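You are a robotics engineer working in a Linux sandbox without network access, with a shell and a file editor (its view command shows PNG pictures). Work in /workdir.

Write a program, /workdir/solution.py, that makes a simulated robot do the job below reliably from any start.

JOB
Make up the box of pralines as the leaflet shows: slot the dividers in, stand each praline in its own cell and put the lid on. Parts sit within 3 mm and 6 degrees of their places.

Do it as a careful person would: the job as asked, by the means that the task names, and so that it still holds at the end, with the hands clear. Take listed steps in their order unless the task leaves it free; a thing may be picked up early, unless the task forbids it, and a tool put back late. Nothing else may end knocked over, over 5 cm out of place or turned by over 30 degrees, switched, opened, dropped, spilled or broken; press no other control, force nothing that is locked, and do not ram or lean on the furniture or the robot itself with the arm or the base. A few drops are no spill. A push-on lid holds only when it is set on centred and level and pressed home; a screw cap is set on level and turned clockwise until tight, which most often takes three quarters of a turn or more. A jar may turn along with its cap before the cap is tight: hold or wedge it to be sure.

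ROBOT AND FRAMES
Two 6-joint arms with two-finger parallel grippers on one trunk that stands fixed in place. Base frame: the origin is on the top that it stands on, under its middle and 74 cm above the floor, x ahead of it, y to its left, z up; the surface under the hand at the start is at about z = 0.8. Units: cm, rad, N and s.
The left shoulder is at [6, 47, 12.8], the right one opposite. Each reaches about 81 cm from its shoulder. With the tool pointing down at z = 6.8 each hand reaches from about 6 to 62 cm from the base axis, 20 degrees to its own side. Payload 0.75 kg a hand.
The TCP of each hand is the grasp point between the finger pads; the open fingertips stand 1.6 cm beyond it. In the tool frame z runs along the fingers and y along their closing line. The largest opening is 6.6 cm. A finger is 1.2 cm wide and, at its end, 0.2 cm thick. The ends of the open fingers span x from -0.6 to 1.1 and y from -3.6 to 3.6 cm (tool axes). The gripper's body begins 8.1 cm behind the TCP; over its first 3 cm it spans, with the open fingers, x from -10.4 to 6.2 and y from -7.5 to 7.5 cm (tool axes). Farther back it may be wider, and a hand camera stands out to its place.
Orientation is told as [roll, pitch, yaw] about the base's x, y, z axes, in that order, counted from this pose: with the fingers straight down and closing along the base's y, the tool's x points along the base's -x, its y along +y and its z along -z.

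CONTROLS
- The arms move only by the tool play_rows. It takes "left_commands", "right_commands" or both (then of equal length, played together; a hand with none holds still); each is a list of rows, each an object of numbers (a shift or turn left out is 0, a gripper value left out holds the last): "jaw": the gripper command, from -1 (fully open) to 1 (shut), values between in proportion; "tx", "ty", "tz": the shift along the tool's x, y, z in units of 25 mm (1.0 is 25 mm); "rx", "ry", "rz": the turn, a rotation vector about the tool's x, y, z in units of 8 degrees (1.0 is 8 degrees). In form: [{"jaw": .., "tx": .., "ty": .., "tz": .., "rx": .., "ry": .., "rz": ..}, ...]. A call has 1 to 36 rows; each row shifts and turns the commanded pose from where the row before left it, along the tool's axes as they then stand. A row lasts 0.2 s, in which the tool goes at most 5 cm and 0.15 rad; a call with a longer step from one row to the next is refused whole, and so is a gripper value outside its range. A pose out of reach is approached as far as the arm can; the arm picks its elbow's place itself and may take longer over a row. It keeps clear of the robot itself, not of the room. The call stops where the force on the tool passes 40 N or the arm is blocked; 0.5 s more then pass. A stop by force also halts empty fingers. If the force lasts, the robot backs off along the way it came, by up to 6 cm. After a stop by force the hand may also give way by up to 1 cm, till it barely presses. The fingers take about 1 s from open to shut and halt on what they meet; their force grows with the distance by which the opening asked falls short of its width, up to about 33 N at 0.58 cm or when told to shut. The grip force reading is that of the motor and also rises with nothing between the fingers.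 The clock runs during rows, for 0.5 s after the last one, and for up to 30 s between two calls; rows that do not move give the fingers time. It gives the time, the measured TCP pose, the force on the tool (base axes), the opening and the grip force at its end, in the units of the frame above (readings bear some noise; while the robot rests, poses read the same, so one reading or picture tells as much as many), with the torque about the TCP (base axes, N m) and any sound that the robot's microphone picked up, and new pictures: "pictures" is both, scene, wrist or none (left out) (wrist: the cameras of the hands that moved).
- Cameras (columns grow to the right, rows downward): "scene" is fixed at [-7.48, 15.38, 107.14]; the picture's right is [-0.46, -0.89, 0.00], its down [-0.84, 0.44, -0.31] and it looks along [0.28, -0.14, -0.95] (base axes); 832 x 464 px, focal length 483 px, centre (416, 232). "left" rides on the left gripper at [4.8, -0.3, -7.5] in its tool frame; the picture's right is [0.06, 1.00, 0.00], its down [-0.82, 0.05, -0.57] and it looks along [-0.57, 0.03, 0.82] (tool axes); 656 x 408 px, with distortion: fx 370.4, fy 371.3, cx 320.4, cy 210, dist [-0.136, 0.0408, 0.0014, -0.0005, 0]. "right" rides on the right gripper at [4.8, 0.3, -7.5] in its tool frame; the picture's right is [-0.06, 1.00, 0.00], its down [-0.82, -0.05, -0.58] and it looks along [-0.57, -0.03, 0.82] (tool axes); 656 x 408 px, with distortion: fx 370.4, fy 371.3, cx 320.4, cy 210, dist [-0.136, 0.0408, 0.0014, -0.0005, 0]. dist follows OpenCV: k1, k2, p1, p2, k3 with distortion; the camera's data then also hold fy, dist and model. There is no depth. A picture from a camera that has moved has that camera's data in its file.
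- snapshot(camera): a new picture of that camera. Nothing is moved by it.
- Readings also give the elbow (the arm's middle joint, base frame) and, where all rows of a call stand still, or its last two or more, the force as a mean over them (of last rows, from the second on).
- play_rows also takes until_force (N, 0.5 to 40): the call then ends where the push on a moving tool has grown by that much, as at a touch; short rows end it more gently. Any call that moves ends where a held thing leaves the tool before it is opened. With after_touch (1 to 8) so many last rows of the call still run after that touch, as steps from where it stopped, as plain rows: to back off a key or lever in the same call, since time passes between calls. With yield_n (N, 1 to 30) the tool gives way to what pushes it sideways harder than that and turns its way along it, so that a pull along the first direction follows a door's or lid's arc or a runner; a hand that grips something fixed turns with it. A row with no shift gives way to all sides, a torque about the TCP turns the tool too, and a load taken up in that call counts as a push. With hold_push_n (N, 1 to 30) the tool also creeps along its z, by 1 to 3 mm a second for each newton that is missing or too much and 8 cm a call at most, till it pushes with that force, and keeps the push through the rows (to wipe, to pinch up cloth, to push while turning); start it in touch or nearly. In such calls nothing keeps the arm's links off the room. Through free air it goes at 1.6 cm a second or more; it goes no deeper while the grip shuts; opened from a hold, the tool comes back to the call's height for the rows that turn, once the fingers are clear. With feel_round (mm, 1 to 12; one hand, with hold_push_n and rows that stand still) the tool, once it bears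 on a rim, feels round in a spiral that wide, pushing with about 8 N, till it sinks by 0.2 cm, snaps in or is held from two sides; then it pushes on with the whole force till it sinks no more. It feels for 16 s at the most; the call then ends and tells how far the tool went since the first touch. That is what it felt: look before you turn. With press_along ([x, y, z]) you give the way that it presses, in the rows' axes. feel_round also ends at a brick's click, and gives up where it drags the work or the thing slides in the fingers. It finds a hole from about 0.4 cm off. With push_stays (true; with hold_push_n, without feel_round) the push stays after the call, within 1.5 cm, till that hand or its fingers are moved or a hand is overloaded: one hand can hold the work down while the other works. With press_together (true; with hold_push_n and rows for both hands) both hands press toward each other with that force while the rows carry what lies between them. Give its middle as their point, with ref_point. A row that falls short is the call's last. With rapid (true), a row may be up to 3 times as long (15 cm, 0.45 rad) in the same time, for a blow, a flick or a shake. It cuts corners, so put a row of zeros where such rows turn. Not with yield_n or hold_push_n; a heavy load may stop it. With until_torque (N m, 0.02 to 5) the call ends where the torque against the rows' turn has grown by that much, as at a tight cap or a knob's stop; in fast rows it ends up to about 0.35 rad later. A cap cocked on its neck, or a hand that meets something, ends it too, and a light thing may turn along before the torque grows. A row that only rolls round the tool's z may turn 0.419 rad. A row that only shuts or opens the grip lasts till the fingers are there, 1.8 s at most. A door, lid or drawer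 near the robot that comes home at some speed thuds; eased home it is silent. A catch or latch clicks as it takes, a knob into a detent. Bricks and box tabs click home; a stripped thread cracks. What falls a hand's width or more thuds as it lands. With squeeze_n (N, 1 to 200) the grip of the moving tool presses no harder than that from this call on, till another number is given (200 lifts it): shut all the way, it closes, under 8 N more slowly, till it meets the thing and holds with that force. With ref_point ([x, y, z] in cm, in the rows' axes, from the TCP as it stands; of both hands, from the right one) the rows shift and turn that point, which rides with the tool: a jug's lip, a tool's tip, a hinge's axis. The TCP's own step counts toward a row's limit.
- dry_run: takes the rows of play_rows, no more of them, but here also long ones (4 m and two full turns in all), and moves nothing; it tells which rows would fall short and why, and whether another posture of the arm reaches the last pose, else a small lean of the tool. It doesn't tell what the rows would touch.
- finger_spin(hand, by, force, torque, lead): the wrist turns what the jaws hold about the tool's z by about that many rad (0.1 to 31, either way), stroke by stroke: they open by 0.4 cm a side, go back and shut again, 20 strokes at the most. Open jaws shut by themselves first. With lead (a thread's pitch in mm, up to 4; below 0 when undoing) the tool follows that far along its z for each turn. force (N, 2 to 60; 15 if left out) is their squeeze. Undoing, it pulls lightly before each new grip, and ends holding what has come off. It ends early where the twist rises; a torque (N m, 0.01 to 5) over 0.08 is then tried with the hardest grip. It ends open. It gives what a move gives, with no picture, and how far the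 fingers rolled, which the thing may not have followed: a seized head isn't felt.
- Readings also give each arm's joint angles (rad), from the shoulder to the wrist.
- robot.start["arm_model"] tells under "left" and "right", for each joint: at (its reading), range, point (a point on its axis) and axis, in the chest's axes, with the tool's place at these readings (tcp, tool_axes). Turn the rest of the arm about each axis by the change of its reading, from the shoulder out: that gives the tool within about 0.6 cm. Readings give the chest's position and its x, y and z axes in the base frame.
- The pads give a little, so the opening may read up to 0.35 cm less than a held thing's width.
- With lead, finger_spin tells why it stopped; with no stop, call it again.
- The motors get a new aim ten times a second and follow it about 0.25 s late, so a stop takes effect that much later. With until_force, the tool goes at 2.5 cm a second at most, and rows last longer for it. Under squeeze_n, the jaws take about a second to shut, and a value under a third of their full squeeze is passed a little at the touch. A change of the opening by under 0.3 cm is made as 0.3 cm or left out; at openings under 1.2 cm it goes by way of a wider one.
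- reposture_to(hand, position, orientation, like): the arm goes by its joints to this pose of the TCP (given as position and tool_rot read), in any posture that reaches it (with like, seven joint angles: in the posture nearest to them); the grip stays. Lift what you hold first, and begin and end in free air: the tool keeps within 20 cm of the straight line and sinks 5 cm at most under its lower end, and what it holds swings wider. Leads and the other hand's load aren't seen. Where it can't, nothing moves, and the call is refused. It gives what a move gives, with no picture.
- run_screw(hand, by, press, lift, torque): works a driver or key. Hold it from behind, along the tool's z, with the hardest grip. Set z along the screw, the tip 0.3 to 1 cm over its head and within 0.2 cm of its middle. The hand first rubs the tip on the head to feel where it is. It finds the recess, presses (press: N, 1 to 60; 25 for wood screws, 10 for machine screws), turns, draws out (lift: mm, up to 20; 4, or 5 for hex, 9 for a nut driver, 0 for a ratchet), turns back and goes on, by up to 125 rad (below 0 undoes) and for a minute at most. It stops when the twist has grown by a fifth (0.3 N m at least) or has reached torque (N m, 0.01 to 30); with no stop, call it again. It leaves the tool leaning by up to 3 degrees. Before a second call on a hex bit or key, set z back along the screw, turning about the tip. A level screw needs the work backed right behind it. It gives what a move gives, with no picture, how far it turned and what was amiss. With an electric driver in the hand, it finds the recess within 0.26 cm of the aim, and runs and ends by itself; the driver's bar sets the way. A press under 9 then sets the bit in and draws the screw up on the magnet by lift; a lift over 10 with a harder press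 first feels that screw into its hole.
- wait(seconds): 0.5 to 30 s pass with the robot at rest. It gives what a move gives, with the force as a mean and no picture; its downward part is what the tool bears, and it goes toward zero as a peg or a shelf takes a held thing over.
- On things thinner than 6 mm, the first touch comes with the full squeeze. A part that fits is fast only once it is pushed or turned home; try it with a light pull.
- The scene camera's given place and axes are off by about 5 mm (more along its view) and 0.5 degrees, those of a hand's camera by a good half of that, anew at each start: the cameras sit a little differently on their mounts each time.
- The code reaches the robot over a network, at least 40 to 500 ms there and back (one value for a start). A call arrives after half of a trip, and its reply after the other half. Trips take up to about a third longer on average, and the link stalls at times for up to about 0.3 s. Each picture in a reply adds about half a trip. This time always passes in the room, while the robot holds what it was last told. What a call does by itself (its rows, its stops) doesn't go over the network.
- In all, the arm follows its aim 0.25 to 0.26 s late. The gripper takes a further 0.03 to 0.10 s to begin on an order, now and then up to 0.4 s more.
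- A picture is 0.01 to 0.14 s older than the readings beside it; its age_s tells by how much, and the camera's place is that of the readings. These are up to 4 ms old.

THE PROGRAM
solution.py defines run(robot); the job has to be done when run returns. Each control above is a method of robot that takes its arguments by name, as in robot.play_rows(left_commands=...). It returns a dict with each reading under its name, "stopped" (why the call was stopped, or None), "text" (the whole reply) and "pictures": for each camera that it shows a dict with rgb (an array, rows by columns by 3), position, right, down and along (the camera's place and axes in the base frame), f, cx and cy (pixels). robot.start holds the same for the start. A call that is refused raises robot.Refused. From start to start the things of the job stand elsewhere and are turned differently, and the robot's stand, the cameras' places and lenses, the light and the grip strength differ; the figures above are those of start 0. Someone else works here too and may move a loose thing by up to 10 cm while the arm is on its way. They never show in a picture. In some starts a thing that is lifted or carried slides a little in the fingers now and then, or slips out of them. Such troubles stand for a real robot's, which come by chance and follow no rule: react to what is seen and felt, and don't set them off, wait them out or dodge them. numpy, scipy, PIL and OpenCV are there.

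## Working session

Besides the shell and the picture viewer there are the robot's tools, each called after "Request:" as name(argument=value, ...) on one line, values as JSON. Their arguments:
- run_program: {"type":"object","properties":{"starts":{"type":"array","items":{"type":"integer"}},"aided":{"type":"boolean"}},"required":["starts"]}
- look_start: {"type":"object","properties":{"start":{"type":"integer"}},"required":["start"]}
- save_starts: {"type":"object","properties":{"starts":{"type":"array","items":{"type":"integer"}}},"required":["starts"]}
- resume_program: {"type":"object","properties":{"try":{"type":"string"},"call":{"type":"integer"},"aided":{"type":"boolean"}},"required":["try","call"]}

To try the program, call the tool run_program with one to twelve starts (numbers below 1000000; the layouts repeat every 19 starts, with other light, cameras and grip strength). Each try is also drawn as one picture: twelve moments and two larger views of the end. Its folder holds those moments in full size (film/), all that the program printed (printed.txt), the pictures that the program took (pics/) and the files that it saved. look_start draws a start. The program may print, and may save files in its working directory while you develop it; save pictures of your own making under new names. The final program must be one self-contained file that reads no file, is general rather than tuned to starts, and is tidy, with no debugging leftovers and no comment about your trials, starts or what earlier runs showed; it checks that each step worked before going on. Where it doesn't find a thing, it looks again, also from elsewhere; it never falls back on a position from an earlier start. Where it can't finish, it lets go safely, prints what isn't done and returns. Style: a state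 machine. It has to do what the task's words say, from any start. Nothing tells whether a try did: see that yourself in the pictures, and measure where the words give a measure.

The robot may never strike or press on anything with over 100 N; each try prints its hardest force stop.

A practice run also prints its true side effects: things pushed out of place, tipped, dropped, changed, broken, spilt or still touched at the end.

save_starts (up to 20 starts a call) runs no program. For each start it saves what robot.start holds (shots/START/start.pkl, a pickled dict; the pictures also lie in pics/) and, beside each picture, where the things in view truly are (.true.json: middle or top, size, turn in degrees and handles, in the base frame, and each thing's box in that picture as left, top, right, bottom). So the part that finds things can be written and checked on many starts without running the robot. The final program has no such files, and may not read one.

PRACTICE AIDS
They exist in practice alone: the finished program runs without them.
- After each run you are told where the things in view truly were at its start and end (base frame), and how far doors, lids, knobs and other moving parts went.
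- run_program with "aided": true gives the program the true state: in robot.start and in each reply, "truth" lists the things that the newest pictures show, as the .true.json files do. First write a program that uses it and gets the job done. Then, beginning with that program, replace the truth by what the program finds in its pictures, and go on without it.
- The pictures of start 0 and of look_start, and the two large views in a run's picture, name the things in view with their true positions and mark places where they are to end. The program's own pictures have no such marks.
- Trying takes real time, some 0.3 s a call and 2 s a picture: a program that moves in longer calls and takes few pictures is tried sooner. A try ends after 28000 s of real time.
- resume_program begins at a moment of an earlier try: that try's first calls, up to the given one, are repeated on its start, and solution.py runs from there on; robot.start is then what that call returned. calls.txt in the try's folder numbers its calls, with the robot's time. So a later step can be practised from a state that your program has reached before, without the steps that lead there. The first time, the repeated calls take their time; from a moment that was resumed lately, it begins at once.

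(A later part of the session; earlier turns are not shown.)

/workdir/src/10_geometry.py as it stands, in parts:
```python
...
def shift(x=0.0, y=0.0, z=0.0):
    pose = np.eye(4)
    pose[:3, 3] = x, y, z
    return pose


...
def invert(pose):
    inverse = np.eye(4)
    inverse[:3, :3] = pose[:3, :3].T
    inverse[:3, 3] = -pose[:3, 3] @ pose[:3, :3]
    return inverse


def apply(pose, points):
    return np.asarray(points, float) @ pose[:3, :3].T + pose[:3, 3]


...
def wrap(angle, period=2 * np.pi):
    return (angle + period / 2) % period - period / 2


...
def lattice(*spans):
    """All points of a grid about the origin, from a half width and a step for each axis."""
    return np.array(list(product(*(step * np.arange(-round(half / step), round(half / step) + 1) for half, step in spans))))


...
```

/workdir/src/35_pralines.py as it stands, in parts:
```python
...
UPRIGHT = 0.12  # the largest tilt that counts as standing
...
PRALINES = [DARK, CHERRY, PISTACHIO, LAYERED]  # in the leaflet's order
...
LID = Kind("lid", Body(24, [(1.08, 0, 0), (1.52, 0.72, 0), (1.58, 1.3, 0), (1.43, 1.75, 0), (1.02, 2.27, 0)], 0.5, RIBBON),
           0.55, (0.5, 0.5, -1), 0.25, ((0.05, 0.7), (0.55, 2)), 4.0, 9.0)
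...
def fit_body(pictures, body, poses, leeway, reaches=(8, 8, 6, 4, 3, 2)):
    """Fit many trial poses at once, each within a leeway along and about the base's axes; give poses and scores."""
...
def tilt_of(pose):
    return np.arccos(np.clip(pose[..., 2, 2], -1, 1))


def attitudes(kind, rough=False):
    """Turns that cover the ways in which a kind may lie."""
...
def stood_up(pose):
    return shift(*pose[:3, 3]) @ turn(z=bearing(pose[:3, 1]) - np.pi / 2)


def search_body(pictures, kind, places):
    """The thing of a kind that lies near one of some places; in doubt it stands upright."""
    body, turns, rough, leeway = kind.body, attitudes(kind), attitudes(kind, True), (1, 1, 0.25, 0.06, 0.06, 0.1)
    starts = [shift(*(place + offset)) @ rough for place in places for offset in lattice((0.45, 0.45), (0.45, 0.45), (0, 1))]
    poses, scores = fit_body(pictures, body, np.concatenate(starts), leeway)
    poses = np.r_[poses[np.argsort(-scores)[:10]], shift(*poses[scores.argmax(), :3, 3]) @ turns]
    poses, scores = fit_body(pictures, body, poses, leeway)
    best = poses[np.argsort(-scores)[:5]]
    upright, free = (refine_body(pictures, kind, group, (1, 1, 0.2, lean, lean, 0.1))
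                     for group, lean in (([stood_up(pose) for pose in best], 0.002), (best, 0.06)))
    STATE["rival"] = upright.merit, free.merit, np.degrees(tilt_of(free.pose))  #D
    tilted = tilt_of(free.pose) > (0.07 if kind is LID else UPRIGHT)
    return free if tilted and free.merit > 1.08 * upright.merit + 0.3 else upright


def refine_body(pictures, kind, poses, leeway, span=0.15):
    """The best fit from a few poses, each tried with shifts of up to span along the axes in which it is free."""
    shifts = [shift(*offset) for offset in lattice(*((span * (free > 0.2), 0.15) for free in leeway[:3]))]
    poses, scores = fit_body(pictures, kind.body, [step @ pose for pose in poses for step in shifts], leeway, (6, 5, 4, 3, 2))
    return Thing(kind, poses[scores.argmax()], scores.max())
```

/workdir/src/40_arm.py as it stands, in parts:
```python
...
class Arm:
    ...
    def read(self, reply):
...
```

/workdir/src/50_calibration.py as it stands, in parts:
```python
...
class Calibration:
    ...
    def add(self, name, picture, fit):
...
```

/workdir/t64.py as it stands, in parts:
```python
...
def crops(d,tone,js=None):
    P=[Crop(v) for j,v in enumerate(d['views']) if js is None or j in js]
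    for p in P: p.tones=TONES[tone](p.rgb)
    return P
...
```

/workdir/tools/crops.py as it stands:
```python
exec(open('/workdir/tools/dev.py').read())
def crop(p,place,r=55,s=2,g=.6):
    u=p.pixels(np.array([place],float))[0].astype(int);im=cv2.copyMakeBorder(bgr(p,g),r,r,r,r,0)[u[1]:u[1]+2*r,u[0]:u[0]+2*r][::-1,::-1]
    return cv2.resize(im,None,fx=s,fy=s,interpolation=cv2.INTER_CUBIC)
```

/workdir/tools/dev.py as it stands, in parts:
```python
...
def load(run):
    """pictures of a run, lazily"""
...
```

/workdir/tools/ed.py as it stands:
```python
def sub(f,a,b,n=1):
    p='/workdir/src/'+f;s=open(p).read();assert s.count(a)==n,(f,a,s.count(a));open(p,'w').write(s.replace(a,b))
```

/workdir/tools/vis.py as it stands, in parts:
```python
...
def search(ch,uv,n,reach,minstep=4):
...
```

View /workdir/v/a.png

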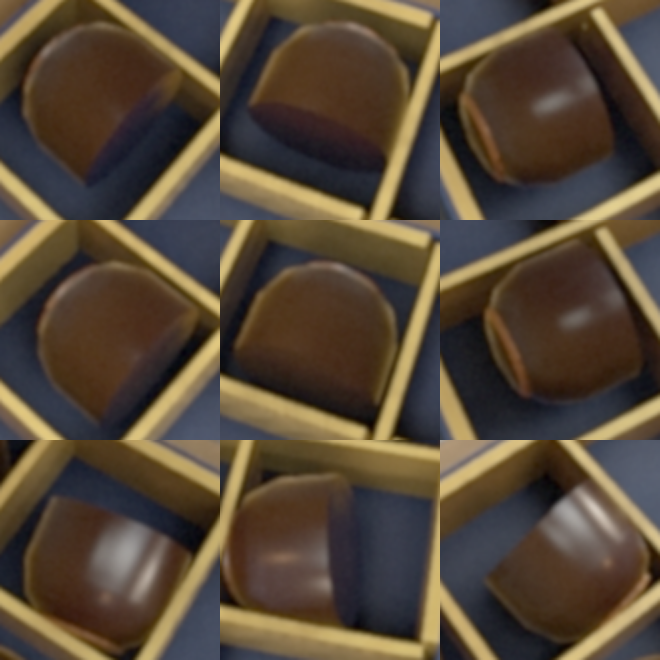

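```bash
cd /workdir && sed -n 1,135p src/20_picture.py; cat t74.py
```

```text
# ---------------------------------------------------------------- pictures

FINGER_OUTLINE = np.array([(-0.38, 0, 1.55), (-0.38, 0.03, 1.2), (-2.9, 0.74, -5.8), (-2.9, 6.5, -5.8),
                           (1.75, 6.5, -3.6), (1.75, 2.4, -3.5), (0.85, 0.35, 1.3), (0.8, 0, 1.6)])
FINGER_EDGES = np.array([[(-0.380, 0.030, 1.2), (-1.899, 0.456, -3.0)],
                         [(1.485, 1.813, -2.16), (0.807, 0.343, 1.2)],
                         [(0.28, -0.006, 1.558), (-0.28, -0.004, 1.533)]])

MAP_STEP = 0.25
MAP = np.stack(np.meshgrid(np.arange(-10, 70, MAP_STEP), np.arange(-66, 66, MAP_STEP), 0, indexing="ij"), -1)[:, :, 0]


def sample(channel, pixels):
    where = [pixels[..., 1].ravel(), pixels[..., 0].ravel()]
    return map_coordinates(channel, where, order=1, mode="nearest").reshape(pixels.shape[:-1])


class Picture:
    """A picture with its lens and, for a hand camera, the state of its arm."""

    def __init__(self, data, arm=None):
        self.rgb = cv2.GaussianBlur(data["rgb"].astype(np.float32), (0, 0), 0.7)
        self.tones = np.sqrt(self.rgb + 5)
        self.size = np.array(self.rgb.shape[1::-1])
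        self.focal = np.array([data["f"], data.get("fy", data["f"])])
        self.centre = np.array([data["cx"], data["cy"]]) - 0.5
        self.distortion = np.array(data.get("dist", np.zeros(5)), float)
        self.given_pose = shift(*data["position"])
        self.given_pose[:3, :3] = Rotation.from_matrix(np.c_[data["right"], data["down"], data["along"]]).as_matrix()
        self.arm, self.box, self.correction = arm, None, np.eye(4)
        self.data = data  #D
        self.joints = arm.joints.copy() if arm else None
        self.opening = arm.opening if arm else None
        self.clear = self.clear_view()

    @property
    def pose(self):
        """Where the camera stood, by the newest calibration."""
        if self.arm is None:
            return self.given_pose
        return self.correction @ self.arm.chain.pose(self.joints + self.arm.joint_errors) @ self.arm.mount

    def anchor(self, seen, box):
        """Correct the camera's pose so that the box, seen at one pose, comes to be at the other."""
        self.box, self.correction = box, box @ invert(seen)

    def project(self, points):
        """Pixels of points given in the camera's frame."""
        x, y = np.moveaxis(np.clip(points[..., :2] / np.maximum(points[..., 2:], 0.1), -1.4, 1.4), -1, 0)
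        k1, k2, p1, p2, k3 = self.distortion
        r = x * x + y * y
        gain = 1 + r * (k1 + r * (k2 + r * k3))
        bent = [x * gain + 2 * p1 * x * y + p2 * (r + 2 * x * x), y * gain + p1 * (r + 2 * y * y) + 2 * p2 * x * y]
        return np.stack(bent, -1) * self.focal + self.centre

    def rays(self, pixels):
        """Rays through pixels, in the camera's frame."""
        pixels = np.asarray(pixels, float)
        rays = np.concatenate([(pixels - self.centre) / self.focal, np.ones(pixels.shape[:-1] + (1,))], -1)
        for _ in range(6):
            rays[..., :2] += (pixels - self.project(rays)) / self.focal
        return rays

    def pixels(self, places):
        return self.project(apply(invert(self.pose), places))

    def places(self, pixels, height):
        """Where the rays through pixels meet a level plane."""
        pose = self.pose
        rays = self.rays(pixels) @ pose[:3, :3].T
        return pose[:3, 3] + rays * ((height - pose[2, 3]) / np.minimum(rays[..., 2:], -0.05))

    def from_above(self, height):
        """The picture drawn on the map of the table at a height, and where it shows that."""
        pixels = self.pixels(MAP + height * UP).astype(np.float32)
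        return cv2.remap(self.rgb, pixels, None, cv2.INTER_LINEAR), cv2.remap(self.clear, pixels, None, cv2.INTER_LINEAR) > 0.5

    def edge_normals(self, points, directions):
        pixels = self.project(points)
        along = unit(self.project(points + 0.01 * directions) - pixels)
        return pixels, np.c_[-along[:, 1], along[:, 0]]

    def clear_view(self):
        """A mask that is 1 wherever neither the fingers nor the picture's border are near."""
        mask = np.zeros(self.rgb.shape[:2], np.uint8)
        mask[2:-2, 2:-2] = 1
        if self.arm:
            outline = np.linspace(FINGER_OUTLINE, np.roll(FINGER_OUTLINE, -1, 0), 10, axis=1).reshape(-1, 3)
            for side in (1, -1):
                finger = (outline + [0, self.opening / 2, 0]) * [1, side, 1]
                cv2.fillPoly(mask, [self.project(apply(invert(self.arm.mount), finger)).round().astype(np.int32)], 0)
        return cv2.erode(mask, np.ones((7, 7), np.uint8)).astype(np.float32)


def seek_edges(channel, pixels, normals, reach):
    """Find the nearest strong rise of a channel along each normal; give its pixel and a weight."""
    steps = np.arange(-reach - 1, reach + 1.01, 0.5)
    profile = sample(channel, pixels[:, None] + steps[None, :, None] * normals[:, None])
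    rise, steps = profile[:, 2:] - profile[:, :-2], steps[1:-1]
    peaks = np.zeros(rise.shape, bool)
    peaks[:, 1:-1] = (rise[:, 1:-1] >= rise[:, 2:]) & (rise[:, 1:-1] > rise[:, :-2])
    merit = peaks * np.sqrt(np.maximum(rise, 0)) * np.exp(-0.5 * (steps / reach) ** 2)
    best, rows = np.clip(merit.argmax(1), 1, len(steps) - 2), np.arange(len(pixels))
    before, peak, after = (rise[rows, best + k] for k in (-1, 0, 1))
    offset = steps[best] + 0.5 * np.clip(0.5 * (before - after) / np.minimum(before - 2 * peak + after, -1e-6), -1, 1)
    weights = np.where((merit.max(1) > 0) & (peak > 3), np.minimum(peak / 12, 1), 0)
    return pixels + offset[:, None] * normals, weights


@dataclass
class Fit:
    """A thing's pose in the camera's frame, and how well its edges agree with the picture."""
    pose: np.ndarray
    information: np.ndarray
    agreeing: int
    share: float


def match_edges(picture, channel, edges, pose, slides, turns):
    """The pose, among slides and turns in the thing's own frame, at which its edges best match the picture."""
    points, directions = edges
    if len(points) < 6:
        return pose
    soft = cv2.GaussianBlur(channel, (0, 0), 1.2)
    slopes = np.dstack([cv2.Sobel(soft, cv2.CV_32F, 1, 0), cv2.Sobel(soft, cv2.CV_32F, 0, 1)])
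    slopes *= (picture.clear / (np.linalg.norm(slopes, axis=2) + 25))[..., None]
    slides, trials = slides @ pose[:3, :3].T, []
    for trial in (pose @ turned for turned in turns):
        seen = apply(trial, points)
        normals = picture.edge_normals(seen, directions @ trial[:3, :3].T)[1]
        pixels = np.clip(picture.project((seen + slides[:, None]).astype(np.float32)).round().astype(int), 0, picture.size - 1)
        match = (slopes[pixels[..., 1], pixels[..., 0]] * normals).sum((1, 2))
        trials.append((match.max(), shift(*slides[match.argmax()]) @ trial))
    return max(trials, key=lambda trial: trial[0])[1]

exec(open('/workdir/tools/pral.py').read())
import re
MODE=sys.argv[1]
def colour_steps(picture, pixels, normals, reach, body):
    steps = np.arange(-reach - 2, reach + 2.1, dtype=np.float32)
    where = pixels.astype(np.float32)[:, None] + steps[:, None] * normals.astype(np.float32)[:, None]
    profile = np.concatenate([cv2.remap(picture.tones, part, None, cv2.INTER_LINEAR, borderMode=cv2.BORDER_REPLICATE)
                              for part in np.array_split(where, len(where) // 30000 + 1)])
    change = profile[:, 2:] - profile[:, :-2]
    if body.foil and reach < 6:
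        change *= 0.07 * (profile[:, 2:] + profile[:, :-2])
        change[..., 0] *= np.interp(profile[:, 1:-1, 1] / profile[:, 1:-1, 0], (0.5, 0.65), (0.4, 4.5))
    elif MODE!='sqrt' and reach<6:
        change *= ((profile[:, 2:] + profile[:, :-2])/2/profile.mean(1,keepdims=True))**float(MODE)
    rise = np.sqrt(np.einsum("nsc,nsc->ns", change, change))
    before, peak, after = rise[:, :-2], rise[:, 1:-1], rise[:, 2:]
    clarity = (peak >= after) * (peak > before) * np.maximum(peak - 0.35 * body.faint, 0) / (peak + 0.7 * body.faint)
    best = np.arange(len(pixels)), (clarity * np.exp(-0.5 * (steps[2:-2] / reach) ** 2)).argmax(1)
    vertex = 0.5 * (before[best] - after[best]) / np.minimum(before[best] - 2 * peak[best] + after[best], -1e-6)
    return steps[2:-2][best[1]] + np.clip(vertex, -0.5, 0.5), clarity[best]
def cell_cases(pat='02[2-9]_*'):
  for d in sorted(glob.glob('runs/'+pat)):
    st,log,get=load(d[5:])
    for l in open(d+'/printed.txt'):
        m=re.match(r'  CELL (\w+) praline \((.*?)\) (\d+)',l)
        if not m: continue
        i=int(m[3]);P=[get(j) for j in range(i-2,i+1)];T=[t for p in P for t in p.truth or []];cell=np.array(eval(m[2]))
        if not T: continue
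        L=int(d.split('start')[1])%19;bc=np.array({1:(21,0),6:(21,0),17:(31,-5),5:(31,-5),0:(31,5),4:(26,5)}.get(L,(31,10)),float)
        dv=np.array([t['centre'][:2] for t in T if 'divider' in t['name']]);bc+=wrap(dv-bc,2).mean(0)
        c=[np.array(t['centre'][:2])-bc-cell for t in T if m[1] in t['name']];c=[x for x in c if np.abs(x).max()<1]
        if c: yield KN[m[1]],cell,P,c[0]
if __name__=='__main__':
  R={}
  for K,cell,P,true in cell_cases():
    seat=P[0].box@shift(*cell,K.seat_height);t=search_body(P,K,[seat[:3,3]]);o=offset_from(seat,t)
    R.setdefault((K.name[:4],P[0].arm.name),[]).append(np.r_[10*(o[:2]-true),10*o[2],t.merit,STATE['rival'][1]-STATE['rival'][0]])
  for k,v in sorted(R.items()): print(MODE,k,len(v),np.mean(v,0),np.std(v,0))
```

```bash
cd /workdir && cat > t80.py <<'E'
exec(open('/workdir/tools/crops.py').read())
KN={k.name.split()[0]:k for k in PRALINES}
def boxcentre(d,T):
    L=int(d.split('start')[1])%19;bc=np.array({1:(21,0),6:(21,0),17:(31,-5),5:(31,-5),0:(31,5),4:(26,5)}.get(L,(31,10)),float)
    dv=np.array([t['centre'][:2] for t in T if 'divider' in t['name']]);return bc+wrap(dv-bc,2).mean(0)
def lying_cases(pat='02[2-9]_*'):
  out=[]
  for d in sorted(glob.glob('runs/'+pat)):
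    st,log,get=load(d[5:]);i=0;seen=set()
    while i<len(log)-2:
        if all('anchor' in log[j] and log[j]['tag']==log[i]['tag'] and log[j]['tag'].split()[0] in('inspect','check') for j in range(i,i+3)) and log[i]['truth']:
            T=[t for j in range(i,i+3) for t in log[j]['truth']];bc=boxcentre(d,T);box=log[i]['anchor'][0]
            for t in T:
                if 'praline' in t['name'] and t.get('tilt',0)>15 and (np.abs(t['centre'][:2]-bc)<(7,9)).all():
                    key=(tuple(t['centre']),log[i]['tag'],log[i]['cam'])
                    if key not in seen:
                        seen.add(key);out.append((d[5:],i,t['name'].split()[0],np.r_[t['centre'][:2]-bc+box[:2,3],t['centre'][2]],t['tilt'],t['yaw'],log[i]['tag']))
            i+=3
        else: i+=1
  return out
if __name__=='__main__':
  C=lying_cases();pickle.dump(C,open('lying.pkl','wb'))
  for run,i,k,c,tilt,yaw,tag in C:
    if tag=='check box': continue
    st,log,get=load(run);P=[get(j) for j in range(i,i+3)];box=P[0].box
    loc=apply(invert(box),c);cell=loc[:2]-wrap(loc[:2]-[0,2],4);start=apply(box,[*cell,2.35])
    t=search_body(P,KN[k],[start])
    A=attitudes(KN[k]);A=A[np.abs(np.degrees(tilt_of(A))-tilt)<14]
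    g=refine_body(P,KN[k],shift(*c)@A,(.1,.1,.1,.06,.06,.1),0)
    print(run[-3:],i,k,(c-start)[:2],c[2],tilt,'| search',round(t.merit,1),t.place-c,round(np.degrees(tilt_of(t.pose))),'| true',round(g.merit,1),g.place-c,round(np.degrees(tilt_of(g.pose))))
E
python t80.py
```

```text
139 110 dark [ 0.61 -0.62] 2.6 110 | search 4.0 [0.01 0.02 0.05] 110 | true 3.9 [0.   0.02 0.04] 110
140 165 cherry [0.66 0.65] 2.7 79 | search 3.8 [-0.14  0.07  0.06] 76 | true 3.6 [-0.11  0.05  0.01] 78
144 83 dark [-0.24  0.4 ] 2.5 112 | search 4.1 [-0.08  0.14  0.34] 112 | true 3.5 [-0.05 -0.    0.06] 117
144 92 dark [-0.24  0.4 ] 2.5 112 | search 1.4 [-0.08 -0.1  -0.09] 110 | true 1.3 [-0.08  0.04 -0.06] 105
144 113 dark [-0.74  0.01] 2.5 111 | search 3.4 [0.06 0.14 0.1 ] 111 | true 3.0 [0.06 0.02 0.06] 111
144 117 dark [-0.76 -0.09] 2.5 112 | search 3.4 [0.08 0.21 0.09] 112 | true 3.2 [0.08 0.07 0.04] 112
144 117 dark [-0.36  0.4 ] 2.5 112 | search 4.1 [ 0.11 -0.04  0.23] 112 | true 3.7 [0.08 0.   0.09] 112
144 121 dark [-0.7   0.01] 2.5 112 | search 3.4 [0.02 0.11 0.1 ] 113 | true 2.8 [-0.    0.07  0.1 ] 112
144 121 dark [-0.3  0.4] 2.6 113 | search 3.9 [ 0.04 -0.03  0.17] 113 | true 3.7 [ 0.03 -0.02  0.1 ] 113
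151 109 dark [-0.72 -0.52] 2.6 113 | search 2.9 [-0.04  0.11  0.07] 113 | true 2.7 [-0.02  0.08  0.02] 113
159 81 dark [0.47 0.5 ] 2.4 140 | search 4.1 [-0.    0.12  0.3 ] 141 | true 3.8 [0.01 0.1  0.2 ] 141
159 86 dark [ 0.07 -0.52] 2.6 90 | search 5.6 [ 0.1  -0.04  0.04] 89 | true 5.2 [ 0.02 -0.03  0.04] 89
159 105 dark [ 0.07 -0.54] 2.7 90 | search 2.8 [-0.13  0.16  0.11] 88 | true 2.5 [-0.06  0.06  0.02] 88
159 113 dark [0.87 0.88] 3.8 65 | search 2.5 [-1.45 -1.67 -1.23] 90 | true 3.3 [-0.06 -0.11  0.04] 67
159 113 dark [-0.53 -0.82] 2.6 90 | search 2.5 [-0.05  0.03 -0.03] 90 | true 1.1 [0.   0.01 0.03] 84
159 119 dark [0.87 0.88] 3.7 67 | search 0.7 [-1.11 -0.15 -1.34] 0 | true 2.2 [-0.04  0.01  0.06] 67
159 119 dark [-0.53 -0.82] 2.6 90 | search 0.7 [ 0.29  1.55 -0.24] 0 | true 2.0 [-0.03  0.03  0.02] 87
159 122 dark [0.87 0.88] 3.7 67 | search 2.4 [-0.2  -0.32 -0.31] 165 | true 5.0 [-0.03 -0.    0.1 ] 68
159 122 dark [-0.53 -0.82] 2.6 90 | search 2.4 [1.2  1.38 0.79] 165 | true 2.2 [-0.    0.01  0.01] 85
159 159 dark [-0.53 -0.76] 2.6 90 | search 5.0 [ 0.04 -0.02  0.08] 91 | true 4.6 [ 0.01  0.   -0.  ] 89
159 164 dark [ 0.25 -0.28] 2.5 112 | search 5.1 [0.02 0.07 0.14] 114 | true 4.9 [-0.04  0.03  0.05] 114
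159 172 dark [ 0.15 -0.16] 2.5 112 | search 4.9 [-0.07 -0.03  0.07] 113 | true 5.0 [-0.03 -0.01  0.1 ] 113
163 81 dark [ 0.9  -0.29] 2.6 102 | search 3.5 [-0.13  0.11  0.09] 103 | true 3.2 [-0.11  0.09  0.04] 103
163 99 dark [ 0.36 -0.53] 2.6 90 | search 3.8 [-0.09  0.12  0.18] 90 | true 4.1 [-0.07  0.08  0.08] 90
163 117 dark [ 0.24 -0.55] 2.6 90 | search 0.6 [-0.68 -0.26 -0.34] 74 | true 0.4 [-0.13 -0.09  0.01] 82
163 120 dark [ 0.24 -0.55] 2.6 90 | search 4.2 [-0.1   0.07  0.05] 90 | true 4.2 [-0.08  0.06  0.04] 90
163 138 dark [-0.06 -0.55] 2.6 90 | search 3.8 [-0.08  0.09  0.11] 90 | true 3.8 [-0.05  0.04  0.04] 90
163 156 dark [-0.16 -0.43] 2.6 90 | search 3.5 [-0.07  0.16  0.15] 90 | true 3.9 [-0.06  0.09  0.06] 90
163 162 dark [-0.14  0.31] 2.5 112 | search 3.3 [-0.05 -0.01  0.13] 113 | true 2.8 [-0.02  0.03  0.09] 111
163 193 dark [0.55 0.09] 2.6 90 | search 4.6 [-0.2  -0.02  0.13] 90 | true 4.1 [-0.16 -0.    0.05] 90
163 200 dark [-0.15 -0.09] 2.6 90 | search 4.4 [-0.17 -0.08  0.18] 89 | true 3.4 [-0.08 -0.08 -0.08] 87
163 256 dark [-0.57  0.72] 2.6 104 | search 3.3 [0.08 0.03 0.16] 105 | true 2.7 [0.03 0.02 0.05] 104
170 71 dark [ 0.16 -0.63] 2.5 139 | search 4.3 [-0.15  0.08  0.25] 141 | true 3.1 [-0.11  0.05  0.25] 142
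```

```bash
cd /workdir && cat > t81.py <<'E'
exec(open('/workdir/t80.py').read().split("if __name__")[0])
old=search_body
def new(pictures, kind, places):
    body, turns, rough, leeway = kind.body, attitudes(kind), attitudes(kind, True), (1, 1, 0.25, 0.06, 0.06, 0.1)
    starts = []
    for place in places:
        trials = [shift(*(place + offset)) @ rough for offset in lattice((0.45, 0.45), (0.45, 0.45), (0, 1))]
        poses, scores = fit_body(pictures, body, np.concatenate(trials), leeway)
        starts += [poses[np.argsort(-scores)[:8]], shift(*poses[scores.argmax(), :3, 3]) @ turns]
    poses, scores = fit_body(pictures, body, np.concatenate(starts), leeway)
    best = poses[np.argsort(-scores)[:5]]
    upright, free = (refine_body(pictures, kind, group, (1, 1, 0.2, lean, lean, 0.1))
                     for group, lean in (([stood_up(pose) for pose in best], 0.002), (best, 0.06)))
    tilted = tilt_of(free.pose) > (0.07 if kind is LID else UPRIGHT)
    return free if tilted and free.merit > 1.08 * upright.merit + 0.3 else upright
C=pickle.load(open('lying.pkl','rb'));tot={}
for run,i,k,c,tilt,yaw,tag in C[int(sys.argv[1])::2]:
    if tag=='check box': continue
    st,log,get=load(run);P=[get(j) for j in range(i,i+3)];box=P[0].box
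    loc=apply(invert(box),c);cell=loc[:2]-wrap(loc[:2]-[0,2],4);starts=[apply(box,[*cell,1.14+f]) for f in (0,1.4,2.3,3.2)]
    s=''
    for n,f in(('old',old),('new',new)):
        t0=time.time();t=f(P,KN[k],starts);ok=np.linalg.norm(t.place-c)<.5 and abs(np.degrees(tilt_of(t.pose))-tilt)<10
        tot.setdefault(n,[]).append((ok,time.time()-t0));s+=f' {n} {t.merit:.1f} {"ok" if ok else "BAD"}'
    if 'BAD' in s: print(run[-3:],i,k,c[2],tilt,s)
for n in tot: print(n,len(tot[n]),np.mean(tot[n],0))
E
export OMP_NUM_THREADS=1 OPENBLAS_NUM_THREADS=1; python t81.py 0 > o1 & python t81.py 1 > o2; wait; cat o1 o2
```

```text
144 92 dark 2.5 112  old 1.6 BAD new 1.6 BAD
159 119 dark 3.7 67  old 1.3 BAD new 1.3 BAD
159 122 dark 3.7 67  old 2.0 BAD new 5.7 ok
163 117 dark 2.6 90  old 0.7 BAD new 1.2 BAD
old 14 [0.71 1.49]
new 14 [0.79 2.4 ]
151 109 dark 2.6 113  old 2.3 BAD new 2.9 ok
159 113 dark 2.6 90  old 3.2 BAD new 3.1 BAD
159 119 dark 2.6 90  old 1.3 BAD new 1.3 BAD
159 122 dark 2.6 90  old 2.0 BAD new 5.7 BAD
163 156 dark 2.6 90  old 2.4 BAD new 3.8 ok
163 256 dark 2.6 104  old 1.4 BAD new 3.2 ok
old 19 [0.68 1.44]
new 19 [0.84 2.33]
```

```bash
cd /workdir && python - <<'E'
exec(open('tools/ed.py').read())
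sub('35_pralines.py','''    starts = [shift(*(place + offset)) @ rough for place in places for offset in lattice((0.45, 0.45), (0.45, 0.45), (0, 1))]
    poses, scores = fit_body(pictures, body, np.concatenate(starts), leeway)
    poses = np.r_[poses[np.argsort(-scores)[:10]], shift(*poses[scores.argmax(), :3, 3]) @ turns]
    poses, scores = fit_body(pictures, body, poses, leeway)
''','''    starts = []
    for place in places:
        trials = [shift(*(place + offset)) @ rough for offset in lattice((0.45, 0.45), (0.45, 0.45), (0, 1))]
        poses, scores = fit_body(pictures, body, np.concatenate(trials), leeway)
        starts += [poses[np.argsort(-scores)[:10]], shift(*poses[scores.argmax(), :3, 3]) @ turns]
    poses, scores = fit_body(pictures, body, np.concatenate(starts), leeway)
''')
E
cat t68.py; awk '/TEST DROP/{c++} c>=1' runs/023_start159/printed.txt | grep -E "confirm|plan|before|grip|Setback|held|TEST" | grep -v "'la'" | cut -c1-190 | head -50
```

```text
exec(open('/workdir/tools/pral.py').read())
def room_of(run):
    f=f'/workdir/room_{run}.pkl';st,log,get=load(run);arms=[Arm(FakeRobot(st),c) for c in('left','right')]
    if not os.path.exists(f):
        P=[get(i) for i,l in enumerate(log) if l['tag']=='survey'][:11]
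        L=int(run.split('start')[1])%19;bc={1:(21,0),6:(21,0),17:(31,-5),5:(31,-5),0:(31,5),4:(26,5)}.get(L,(31,10))
        R=Room(P,shift(*bc));T=R.spot(P);pickle.dump((R.__dict__,[(t.kind.name,t.pose,t.merit) for t in T]),open(f,'wb'))
    d,T=pickle.load(open(f,'rb'));R=Room.__new__(Room);R.__dict__=d
    return R,arms,[Thing({k.name:k for k in PRALINES+[LID]}[n],p,m) for n,p,m in T]
def settle(kind,goal):
    t=deg(goal);r={CHERRY:0 if t<33 else 52 if t<63 else 124 if t<150 else 180,DARK:0 if t<45 else 90 if t<118 else 140,PISTACHIO:0 if t<40 else 90 if t<135 else 180}[kind]
    p=shift(*goal[:3,3])@turn(z=bearing(goal[:3,2]))@shift(np.radians(r-t)*1.4)@turn(y=np.radians(r));p[2,3]=kind.body.rest_height(p);return p
def simulate(R,arms,things,t,verbose=True):
    others=[o for o in things if distance(o.place,t.place)>2.2];out=[]
    seats={c:R.box@shift(*c,t.kind.seat_height) for c in PATTERN if PATTERN[c] is t.kind}
    for step in range(8):
        t0=time.time();pl=Planner(R,arms,t,others);plan=best_plan(p for a in arms for p in pl.plans(a,seats))
        if plan is None: out.append('NONE');break
        if plan.cell: out.append('cell');break
        t=Thing(t.kind,settle(t.kind,plan.goal));out.append(f"{plan.arm.name[0]}{plan.cost:.0f}({plan.goal[0,3]:.0f},{plan.goal[1,3]:.0f}){deg(plan.goal)}>{deg(t.pose)} {time.time()-t0:.0f}s")
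    return out
if __name__=='__main__':
    run=sys.argv[1];R,arms,things=room_of(run);print([(t.kind.name[:2],round(t.merit)) for t in things])
    im=np.dstack([np.clip(R.elbow_room*15,0,255)]*3).astype(np.uint8)
    for t in things: cv2.circle(im,tuple(((t.place[:2]-MAP[0,0,:2])/MAP_STEP)[::-1].astype(int)),6,(0,0,255),-1)
    cv2.imwrite(f'v/room{run[-3:]}.png',im[::-1,::-1])
    rng=np.random.default_rng(0)
    for t in [t for t in things if t.kind in (CHERRY,)]:
        tilt=rng.choice([180,124]);p=shift(*t.place)@turn(z=rng.uniform(0,6.3))@turn(y=np.radians(tilt))
        print(t.place.round(),tilt,simulate(R,arms,things,Thing(CHERRY,p)),flush=True)
  TEST DROP dark praline 0.99 [30.42  7.1   8.05]
Setback: the dark praline slipped out of the fingers
  confirm 81 [('da', 4.1, array([31.59,  9.18,  2.69]), 141)]
  plan left 94.69 None [15.5  15.    1.71] open 4.79 [69.16] [array([-23.79, -18.28, 127.55]), array([ 29.89, -29.5 ,  45.38])]
  before 84 4.34 [ 0.66 -0.33  0.21  0.01  0.    0.  ]
  grip 2.33 1.3
Setback: the left arm was stopped: stopped in row 4 (left hand): the held thing left the tool; the commanded pose is now the measured one
  before 85 4.18 [-0.21 -0.43  0.23  0.01  0.01  0.01]
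  grip 0.0 0.1
Setback: the fingers missed the dark praline
  confirm 86 [('da', 1.8, array([31.26,  9.79,  2.28]), 76)]
Setback: the dark praline is not where it was
  confirm 90 [('pi', 6.4, array([43.45, -1.37,  1.2 ]), 0), ('da', 2.7, array([42.35, -6.9 ,  1.19]), 113)]
  plan right 81.51 None [11.   -9.    1.79] open 4.78 [46.64] [array([-17.24, -16.69, 134.07]), array([-33.65, -25.13, -53.25])]
  before 93 1.86 [-1.81  0.74 -0.06  0.    0.   -0.01]
  grip 2.65 3.4
  held 94 0.35 2.65 [-0.09  0.04 -0.69  0.   -0.   -0.  ]
  confirm 95 [('da', 6.5, array([10.83, -9.27,  1.3 ]), 91)]
  plan left 58.75 None [15.5  15.    1.75] open 4.79 [37.32] [array([ 10.9 ,   5.03, -65.24]), array([ 29.28, -30.11,  44.2 ])]
  before 98 4.99 [-1.34 -0.08 -0.24 -0.01  0.01 -0.01]
  grip 2.69 2.4
  held 99 4.13 2.69 [ 0.32 -0.17 -0.75 -0.03 -0.05  0.  ]
  confirm 100 [('da', 11.4, array([15.12, 15.16,  1.23]), 0)]
  plan left 0.02 (-4.0, 6.0) [26.99 16.49  2.33] open 4.79 [0.04] [array([ 0.  , -0.  ,  2.38]), array([ 0.  , -0.  , 11.36])]
  before 103 10.9 [ 0.04 -0.11 -0.04  0.02  0.02  0.  ]
  grip 2.67 3.7
  held 104 5.68 2.69 [ 0.02  0.11 -0.89  0.01  0.02 -0.  ]
  confirm 108 [('da', 9.0, array([ 19.06, -14.81,   1.22]), 0), ('da', 9.0, array([ 19.06, -14.81,   1.23]), 0)]
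  plan right 2.63 (0.0, -2.0) [31.12  8.56  2.33] open 4.79 [0.01] [array([ -6.94,  -5.73, -50.49]), array([ -3.04,  -8.47, -19.73])]
  before 111 7.88 [ 0.05 -0.2  -0.03 -0.01  0.02  0.  ]
  grip 2.69 3.3
  held 112 3.35 2.67 [ 0.34  0.3  -1.56 -0.01  0.02  0.  ]
Setback: a dark praline does not stand in its cell
  confirm 122 [('da', 2.2, array([31.74,  9.2 ,  3.3 ]), 174)]
Setback: the dark praline is not where it was
  confirm 126 [('da', -0.1, array([-11.97, -30.84,   1.62]), 87)]
Setback: the dark praline is not where it was
Setback: the dark praline is not where it was
Setback: no dark praline is in sight
  confirm 151 [('da', 5.7, array([31.93,  9.39,  3.61]), 69)]
  plan left 30.86 None [9.5  9.   1.21] open 4.78 [3.26] [array([-34.48, -10.34, 106.69]), array([ 12.7 , -27.18,  25.05])]
  before 154 4.92 [-0.73 -0.23  0.12  0.01 -0.01  0.02]
  grip 2.69 4.0
  held 155 4.2 2.69 [ 0.12 -0.22  0.33 -0.01 -0.02 -0.  ]
  confirm 159 [('da', 5.0, array([30.63,  7.78,  2.68]), 91)]
  plan left 121.56 None [36.5  27.    1.38] open 4.68 [91.47] [array([-0.  ,  0.  , 44.17]), array([-0.  ,  0.  ,  3.23])]
  before 162 4.18 [ 0.57 -0.11 -0.21 -0.    0.   -0.  ]
  grip 2.35 2.0
Setback: the left arm was stopped: stopped in row 4 (left hand): the held thing left the tool; the commanded pose is now the measured one
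  before 163 0.58 [ 0.99 -1.13  0.01 -0.01 -0.    0.  ]
```

```bash
cd /workdir && grep -l "left the tool" runs/*/printed.txt; for r in 020_start96 023_start163; do grep -m1 -B6 -A6 "left the tool" runs/$r/printed.txt | cut -c1-160; echo; done; grep -h -E "^  held" runs/0{18,19,20,21,22,23}*/printed.txt | python -c "
import sys,re,numpy as np
v=np.array([[float(x) for x in re.search(r'\[(.*)\]',l)[1].split()] for l in sys.stdin]);print(len(v),np.percentile(v[:,2],[0,1,2,5,50,95,100]))"
```

```text
runs/019_start23/printed.txt
runs/019_start44/printed.txt
runs/019_start60/printed.txt
runs/019_start94/printed.txt
runs/020_start101/printed.txt
runs/020_start96/printed.txt
runs/023_start159/printed.txt
runs/023_start163/printed.txt
  expected [35.8  -1.79  1.13]
  plan right 0.07 (4.0, -6.0) [24.4  -6.47  2.33] open 4.79 [0.05] [array([ 0.  ,  0.  , 11.94]), array([  0.  ,   0.  , -21.46])]
STATE take 183 396.7
  before 57 10.38 [ 0.31  0.47 -0.05 -0.02  0.03 -0.  ]
  approach 3 [ 0.43 -0.55 -1.41 -0.05  0.2   0.09]
  grip 2.75 1.4
Setback: the right arm was stopped: stopped in row 5 (right hand): the held thing left the tool; the commanded pose is now the measured one
STATE take 191 416.5
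  before 58 -0.09 [ 1.92 -3.03 -0.11  0.01 -0.    0.  ]
Setback: the dark praline has moved
STATE inspect 194 420.1
  confirm 59 [('da', 10.4, array([35.96, -2.76,  1.48]), 0)]
  expected [35.75 -2.14  1.5 ]

  expected [42.87  6.65  1.11]
  plan left 0.03 (-4.0, 6.0) [26.8  16.19  2.33] open 4.78 [0.02] [array([-0.  ,  0.  ,  3.35]), array([-0.  ,  0.  , 12.18])]
STATE take 197 462.7
  before 65 10.21 [ 0.49 -0.37 -0.08  0.01  0.01  0.  ]
  approach 1 [ 0.56  0.38 -1.97  0.24  0.3   0.04]
  grip 2.62 9.2
Setback: the left arm was stopped: stopped in row 4 (left hand): the held thing left the tool; the commanded pose is now the measured one
STATE take 203 478.1
  before 66 10.41 [-1.58  0.51  0.01  0.01  0.01 -0.  ]
  approach 1 [-0.38  0.38 -0.28  0.28  0.11 -0.23]
  grip 2.66 3.5
STATE put 209 489.8
  TEST DROP dark praline 0.57 [34.17 12.47  8.17]

444 [-6.23   -3.3385 -2.617  -1.778  -0.35    1.44    2.64  ]
```

```bash
cd /workdir && for r in 23 44 60 94; do echo == $r; grep -B4 -A3 "left the tool" runs/019_start$r/printed.txt | cut -c1-130 | head -24; done; grep -h -E "^  grip 2" runs/02[0-3]*/printed.txt | awk '{print $3}' | python -c "
import sys,numpy as np
v=np.array([float(x) for x in sys.stdin]);print(len(v),np.percentile(v,[0,5,25,50,75,90,95,99,100]))"
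```

```text
== 23
  before 134 8.36 [-0.08  0.26 -0.13 -0.    0.01 -0.07]
  approach 3 [-0.37  0.31  1.43  0.1  -0.12  0.22]
  grip 3.13 8.8
STATE put_lid 496 999.5
SETBACK the left arm was stopped: stopped in row 36 (left hand): the held thing left the tool; the commanded pose is now the measu
STATE put_lid 497 1007.8
SETBACK the lid slipped out of the fingers
STATE inspect 498 1009.6
== 44
  before 129 7.84 [ 0.3   0.16 -0.15  0.    0.04 -0.02]
  approach 1 [ 0.21  0.47  0.5   0.09 -0.18 -0.28]
  grip 3.02 2.7
STATE put 433 1035.5
SETBACK the right arm was stopped: stopped in row 8 (right hand): the held thing left the tool; the commanded pose is now the meas
STATE put 435 1046.9
SETBACK the pistachio praline slipped out of the fingers
STATE inspect 435 1046.9
== 60
  before 137 14.25 [ 0.13  0.71 -0.19 -0.01 -0.03  0.12]
  approach 1 [-0.13 -0.21 -0.63  0.03 -0.24 -0.13]
  grip 3.12 7.3
STATE put_lid 500 1000.2
SETBACK the left arm was stopped: stopped in row 18 (left hand): the held thing left the tool; the commanded pose is now the measu
STATE put_lid 501 1004.9
SETBACK the lid slipped out of the fingers
STATE inspect 501 1004.9
== 94
  before 88 8.63 [ 0.24 -0.04 -0.16 -0.01  0.03 -0.  ]
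  approach 1 [-0.55 -0.47 -0.8  -0.12 -0.27  0.25]
  grip 2.7 2.7
STATE put 312 728.6
SETBACK the right arm was stopped: stopped in row 21 (right hand): the held thing left the tool; the commanded pose is now the mea
STATE put 313 734.3
SETBACK the dark praline slipped out of the fingers
STATE inspect 313 734.3
323 [ 0.8    1.8    2.4    3.1    3.8    4.3    4.8    9.824 11.9  ]
```

```bash
cd /workdir && for f in runs/01[89]*/printed.txt runs/02*/printed.txt; do awk -v f=$f '/^STATE/{s=$2} /^  confirm/{k=substr($3,4,2)} /^  approach/{a=$0} /^  (grip|centre) /{if(($1=="grip" && s=="take" && k!="li" && $3>5.6)||($1=="centre"&&$5>5.6)) print f,k,$0,a}' $f; done | cut -c1-150; grep -n "squeeze_n" runs/023_start163/calls.txt | sed -n 6,8p | cut -c1-250
```

```text
runs/018_start38/printed.txt    grip 3.14 8.3   approach 2 [-0.23  0.48 -0.06  0.25  0.25 -0.09]
runs/018_start39/printed.txt    grip 2.54 8.1   approach 1 [-0.72  0.   -1.02 -0.03  0.32 -0.01]
runs/018_start39/printed.txt    grip 2.22 7.9   approach 1 [ 0.49 -0.4  -0.75  0.    0.18  0.03]
runs/018_start39/printed.txt    grip 3.12 8.2   approach 2 [ 0.39 -0.77 -0.18  0.3   0.12 -0.16]
runs/019_start23/printed.txt    grip 3.13 8.8   approach 3 [-0.37  0.31  1.43  0.1  -0.12  0.22]
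runs/019_start23/printed.txt    grip 0.0 25.7   approach 2 [-0.86  0.75  0.29  0.19  0.14 -0.09]
runs/019_start40/printed.txt    grip 2.66 10.9   approach 1 [-0.9  -0.62 -0.31  0.17 -0.03  0.21]
runs/019_start40/printed.txt    grip 3.13 7.7   approach 2 [-0.54 -0.99 -0.43  0.21  0.07  0.1 ]
runs/019_start43/printed.txt    grip 3.12 7.4   approach 1 [-0.45  0.11 -0.12  0.2  -0.11  0.23]
runs/019_start44/printed.txt    grip 3.12 8.7   approach 2 [ 0.22  0.11 -0.03  0.07  0.21  0.09]
runs/019_start45/printed.txt    grip 2.65 7.4   approach 1 [ 0.29 -0.23 -0.72 -0.15  0.1   0.22]
runs/019_start45/printed.txt    grip 2.7 7.3   approach 3 [ 0.41  0.12  0.27 -0.04 -0.12  0.07]
runs/019_start45/printed.txt    centre left 0.7 2.35 6.2   approach 2 [-0.63  0.41  0.39  0.17  0.12  0.16]
runs/019_start45/printed.txt    grip 3.12 7.8   approach 2 [-0.52 -0.54 -0.11  0.22 -0.14 -0.06]
runs/019_start49/printed.txt    grip 3.12 8.8   approach 1 [-0.33  0.35 -0.82  0.17  0.39 -0.22]
runs/019_start60/printed.txt    grip 3.12 7.3   approach 1 [-0.13 -0.21 -0.63  0.03 -0.24 -0.13]
runs/019_start60/printed.txt    grip 0.0 22.7   approach 1 [-0.88  0.   -1.34 -0.15  0.06 -0.06]
runs/019_start60/printed.txt    grip 0.0 25.7   approach 1 [ 0.19  0.51  0.35  0.05 -0.04  0.14]
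runs/019_start60/printed.txt    grip 0.08 32.7   approach 1 [-0.57  0.43  0.32 -0.03  0.08  0.06]
runs/019_start60/printed.txt    grip 0.0 25.6   approach 1 [ 0.08 -0.04 -0.85 -0.1   0.01  0.26]
runs/019_start60/printed.txt    grip 0.0 11.8   approach 1 [-0.49  0.74 -1.74  0.24  0.35  0.1 ]
runs/020_start105/printed.txt ch   grip 2.59 6.8   approach 2 [-0.4  -0.09  0.04  0.13  0.    0.12]
runs/020_start109/printed.txt da   centre left 0.75 1.98 5.8   approach 2 [-0.43  0.29  0.02  0.02  0.11  0.22]
runs/020_start109/printed.txt da   grip 2.64 11.6   approach 1 [ 0.08 -0.48 -0.9   0.3  -0.03 -0.09]
runs/020_start109/printed.txt la   centre left 0.2 2.2 10.3   approach 1 [-0.02  0.33 -0.15 -0.1   0.12 -0.02]
runs/020_start98/printed.txt da   grip 2.7 7.0   approach 1 [-0.4   0.41 -0.08  0.13  0.19  0.46]
runs/021_start117/printed.txt ch   grip 2.48 9.2   approach 1 [ 0.75 -0.54 -1.21 -0.05 -0.11 -0.25]
runs/021_start132/printed.txt ch   grip 2.51 8.8   approach 1 [ 0.89  0.58  0.07 -0.08  0.09 -0.24]
runs/022_start136/printed.txt da   grip 2.65 8.2   approach 2 [ 0.44  0.74  1.12 -0.37 -0.11  0.24]
runs/022_start136/printed.txt la   grip 2.25 10.0   approach 1 [ 0.    0.98  0.58  0.11 -0.32  0.03]
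runs/022_start136/printed.txt la   grip 2.27 10.4   approach 1 [ 0.02  0.19 -0.62 -0.18  0.2   0.31]
runs/022_start140/printed.txt ch   grip 2.57 7.5   approach 1 [-0.8  -0.47  0.58  0.21 -0.1   0.06]
runs/022_start144/printed.txt la   centre left 0.75 2.25 7.5   approach 1 [-0.32 -0.14 -0.98 -0.04 -0.16  0.15]
runs/023_start158/printed.txt pi   grip 2.67 11.9   approach 1 [-0.3  -0.53 -0.75 -0.18 -0.04 -0.13]
runs/023_start163/printed.txt da   grip 2.62 9.2   approach 1 [ 0.56  0.38 -1.97  0.24  0.3   0.04]
runs/023_start163/printed.txt da   grip 2.69 8.8   approach 1 [-0.94 -0.75  0.47 -0.37 -0.06  0.05]
```

```bash
cd /workdir && ls runs | head -30 | tr '\n' ' '; ls runs/023_start163; sed -n 200,204p runs/023_start163/calls.txt | cut -c1-200; grep -n -i -E "squeeze" exp*.py exp/*.py | cut -c1-170 | head -20; ls exp
```

```text
002_start1 003_start0 004_start0 005_start20 005_start21 005_start24 005_start26 005_start27 005_start28 005_start31 005_start35 006_start2 007_start2 008_start2 009_start2 010_start2 011_start2 012_start2 013_start2 013_start5 014_start2 014_start5 015_start2 015_start42 015_start5 015_start6 016_start20 016_start22 016_start25 016_start26 calls.txt
film
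film.png
lags.pkl
log.pkl
pics
printed.txt
solution.py
200 470.9 s snapshot
201 473.7 s play_rows
202 476.0 s play_rows
203 478.1 s play_rows
204 479.8 s play_rows
exp1.py:48:        L.squeeze(200); note('grip', L.opening, L.grip_force)
exp4.py:107:        arm.squeeze(200)
exp5.py:122:        arm.squeeze(200)
cherry.py
```

```bash
cd /workdir && for r in 159 163; do awk '/confirm 159|confirm 162/{c++} c>=1' runs/023_start$r/printed.txt | grep -E "confirm|plan|  grip|Setback|held|TEST" | grep -v "'la'" | sed -E 's/array|Setback: the left arm was stopped//g' | cut -c1-130 | head -24; echo; done
```

```text
  confirm 159 [('da', 5.0, ([30.63,  7.78,  2.68]), 91)]
  plan left 121.56 None [36.5  27.    1.38] open 4.68 [91.47] [([-0.  ,  0.  , 44.17]), ([-0.  ,  0.  ,  3.23])]
  grip 2.35 2.0
: stopped in row 4 (left hand): the held thing left the tool; the commanded pose is now the measured one
Setback: the dark praline has moved
  confirm 164 [('da', 5.1, ([31.32,  8.31,  2.59]), 114)]
  plan left 124.66 None [42.5  60.    1.79] open 3.6 [44.26] [([-20.52, -29.58, -34.74]), ([ 11.55,  34.1 , -18.72])]
  grip 2.43 3.6
: stopped in row 4 (left hand): the held thing left the tool; the commanded pose is now the measured one
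  grip 2.12 3.9
: stopped in row 4 (left hand): the held thing left the tool; the commanded pose is now the measured one
  grip 2.4 3.1
: stopped in row 4 (left hand): the held thing left the tool; the commanded pose is now the measured one
  grip 2.38 2.8
: stopped in row 4 (left hand): the held thing left the tool; the commanded pose is now the measured one
Setback: the dark praline has moved
  confirm 172 [('da', 2.6, ([31.06,  8.22,  3.01]), 58)]
  plan left 38.54 None [12.5  16.5   1.23] open 4.79 [4.03] [([ 12.14, -13.29,  42.42]), ([  7.2 ,  35.27, -11.54])]
  grip 1.99 3.0
  held 176 -0.63 1.99 [-0.43  0.36 -2.38  0.01  0.   -0.  ]
  confirm 177 [('da', 4.6, ([35.14,  4.68,  2.44]), 0), ('da', 7.6, ([27.09, 16.39,  2.37]), 0)]
  confirm 180 [('da', 9.7, ([9.6 , 9.03, 1.23]), 0)]
  plan left 0.41 (0.0, 2.0) [31.06 12.56  2.33] open 4.79 [0.03] [([-0.  , -0.  , 25.11]), ([-0.  ,  0.  ,  9.87])]
  grip 2.7 3.3

  confirm 162 [('da', 3.3, ([34.59, 12.77,  2.63]), 113)]
  plan right 126.69 None [ 44.   -42.     1.35] open 3.71 [113.18] [([-14.3 , -26.37, -28.46]), ([ 11.59, -27.67,  22.73])]
  grip 2.94 2.3
  held 166 4.0 2.94 [ 0.55 -0.91 -1.01  0.01  0.01  0.01]
  confirm 170 [('da', 4.1, ([ 44.19, -42.  ,   1.12]), 114)]
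  plan right 39.95 None [ 11.   -12.     1.74] open 4.79 [36.25] [([ 4.54, 35.71, -7.24]), ([-33.39, -25.48, -52.65])]
  grip 2.75 3.2
  held 174 2.94 2.75 [ 0.58  0.27 -0.88  0.01 -0.05  0.01]
  confirm 175 [('da', 8.2, ([ 10.46, -12.16,   0.81]), 0)]
  plan left 0.71 (-4.0, 6.0) [26.69 16.3   2.33] open 4.78 [0.02] [([-0.29, -9.  , -1.86]), ([ 1.92, -8.79, 12.29])]
  grip 2.69 4.9
  TEST DROP dark praline 1.0 [25.44 16.7   8.  ]
Setback: the dark praline slipped out of the fingers
  confirm 190 []
  confirm 193 [('da', 4.4, ([27.04, 16.33,  2.68]), 90)]
  plan left 65.38 None [14.   12.    1.51] open 4.79 [17.79] [([-24.32,  17.57,  54.15]), ([ 31.7 , -27.55,  49.  ])]
  grip 2.5 2.4
: stopped in row 4 (left hand): the held thing left the tool; the commanded pose is now the measured one
  grip 2.21 0.8
: stopped in row 4 (left hand): the held thing left the tool; the commanded pose is now the measured one
  grip 2.4 2.0
: stopped in row 4 (left hand): the held thing left the tool; the commanded pose is now the measured one
Setback: the dark praline has moved
  confirm 200 [('da', 4.4, ([26.37, 16.13,  2.76]), 90)]
```

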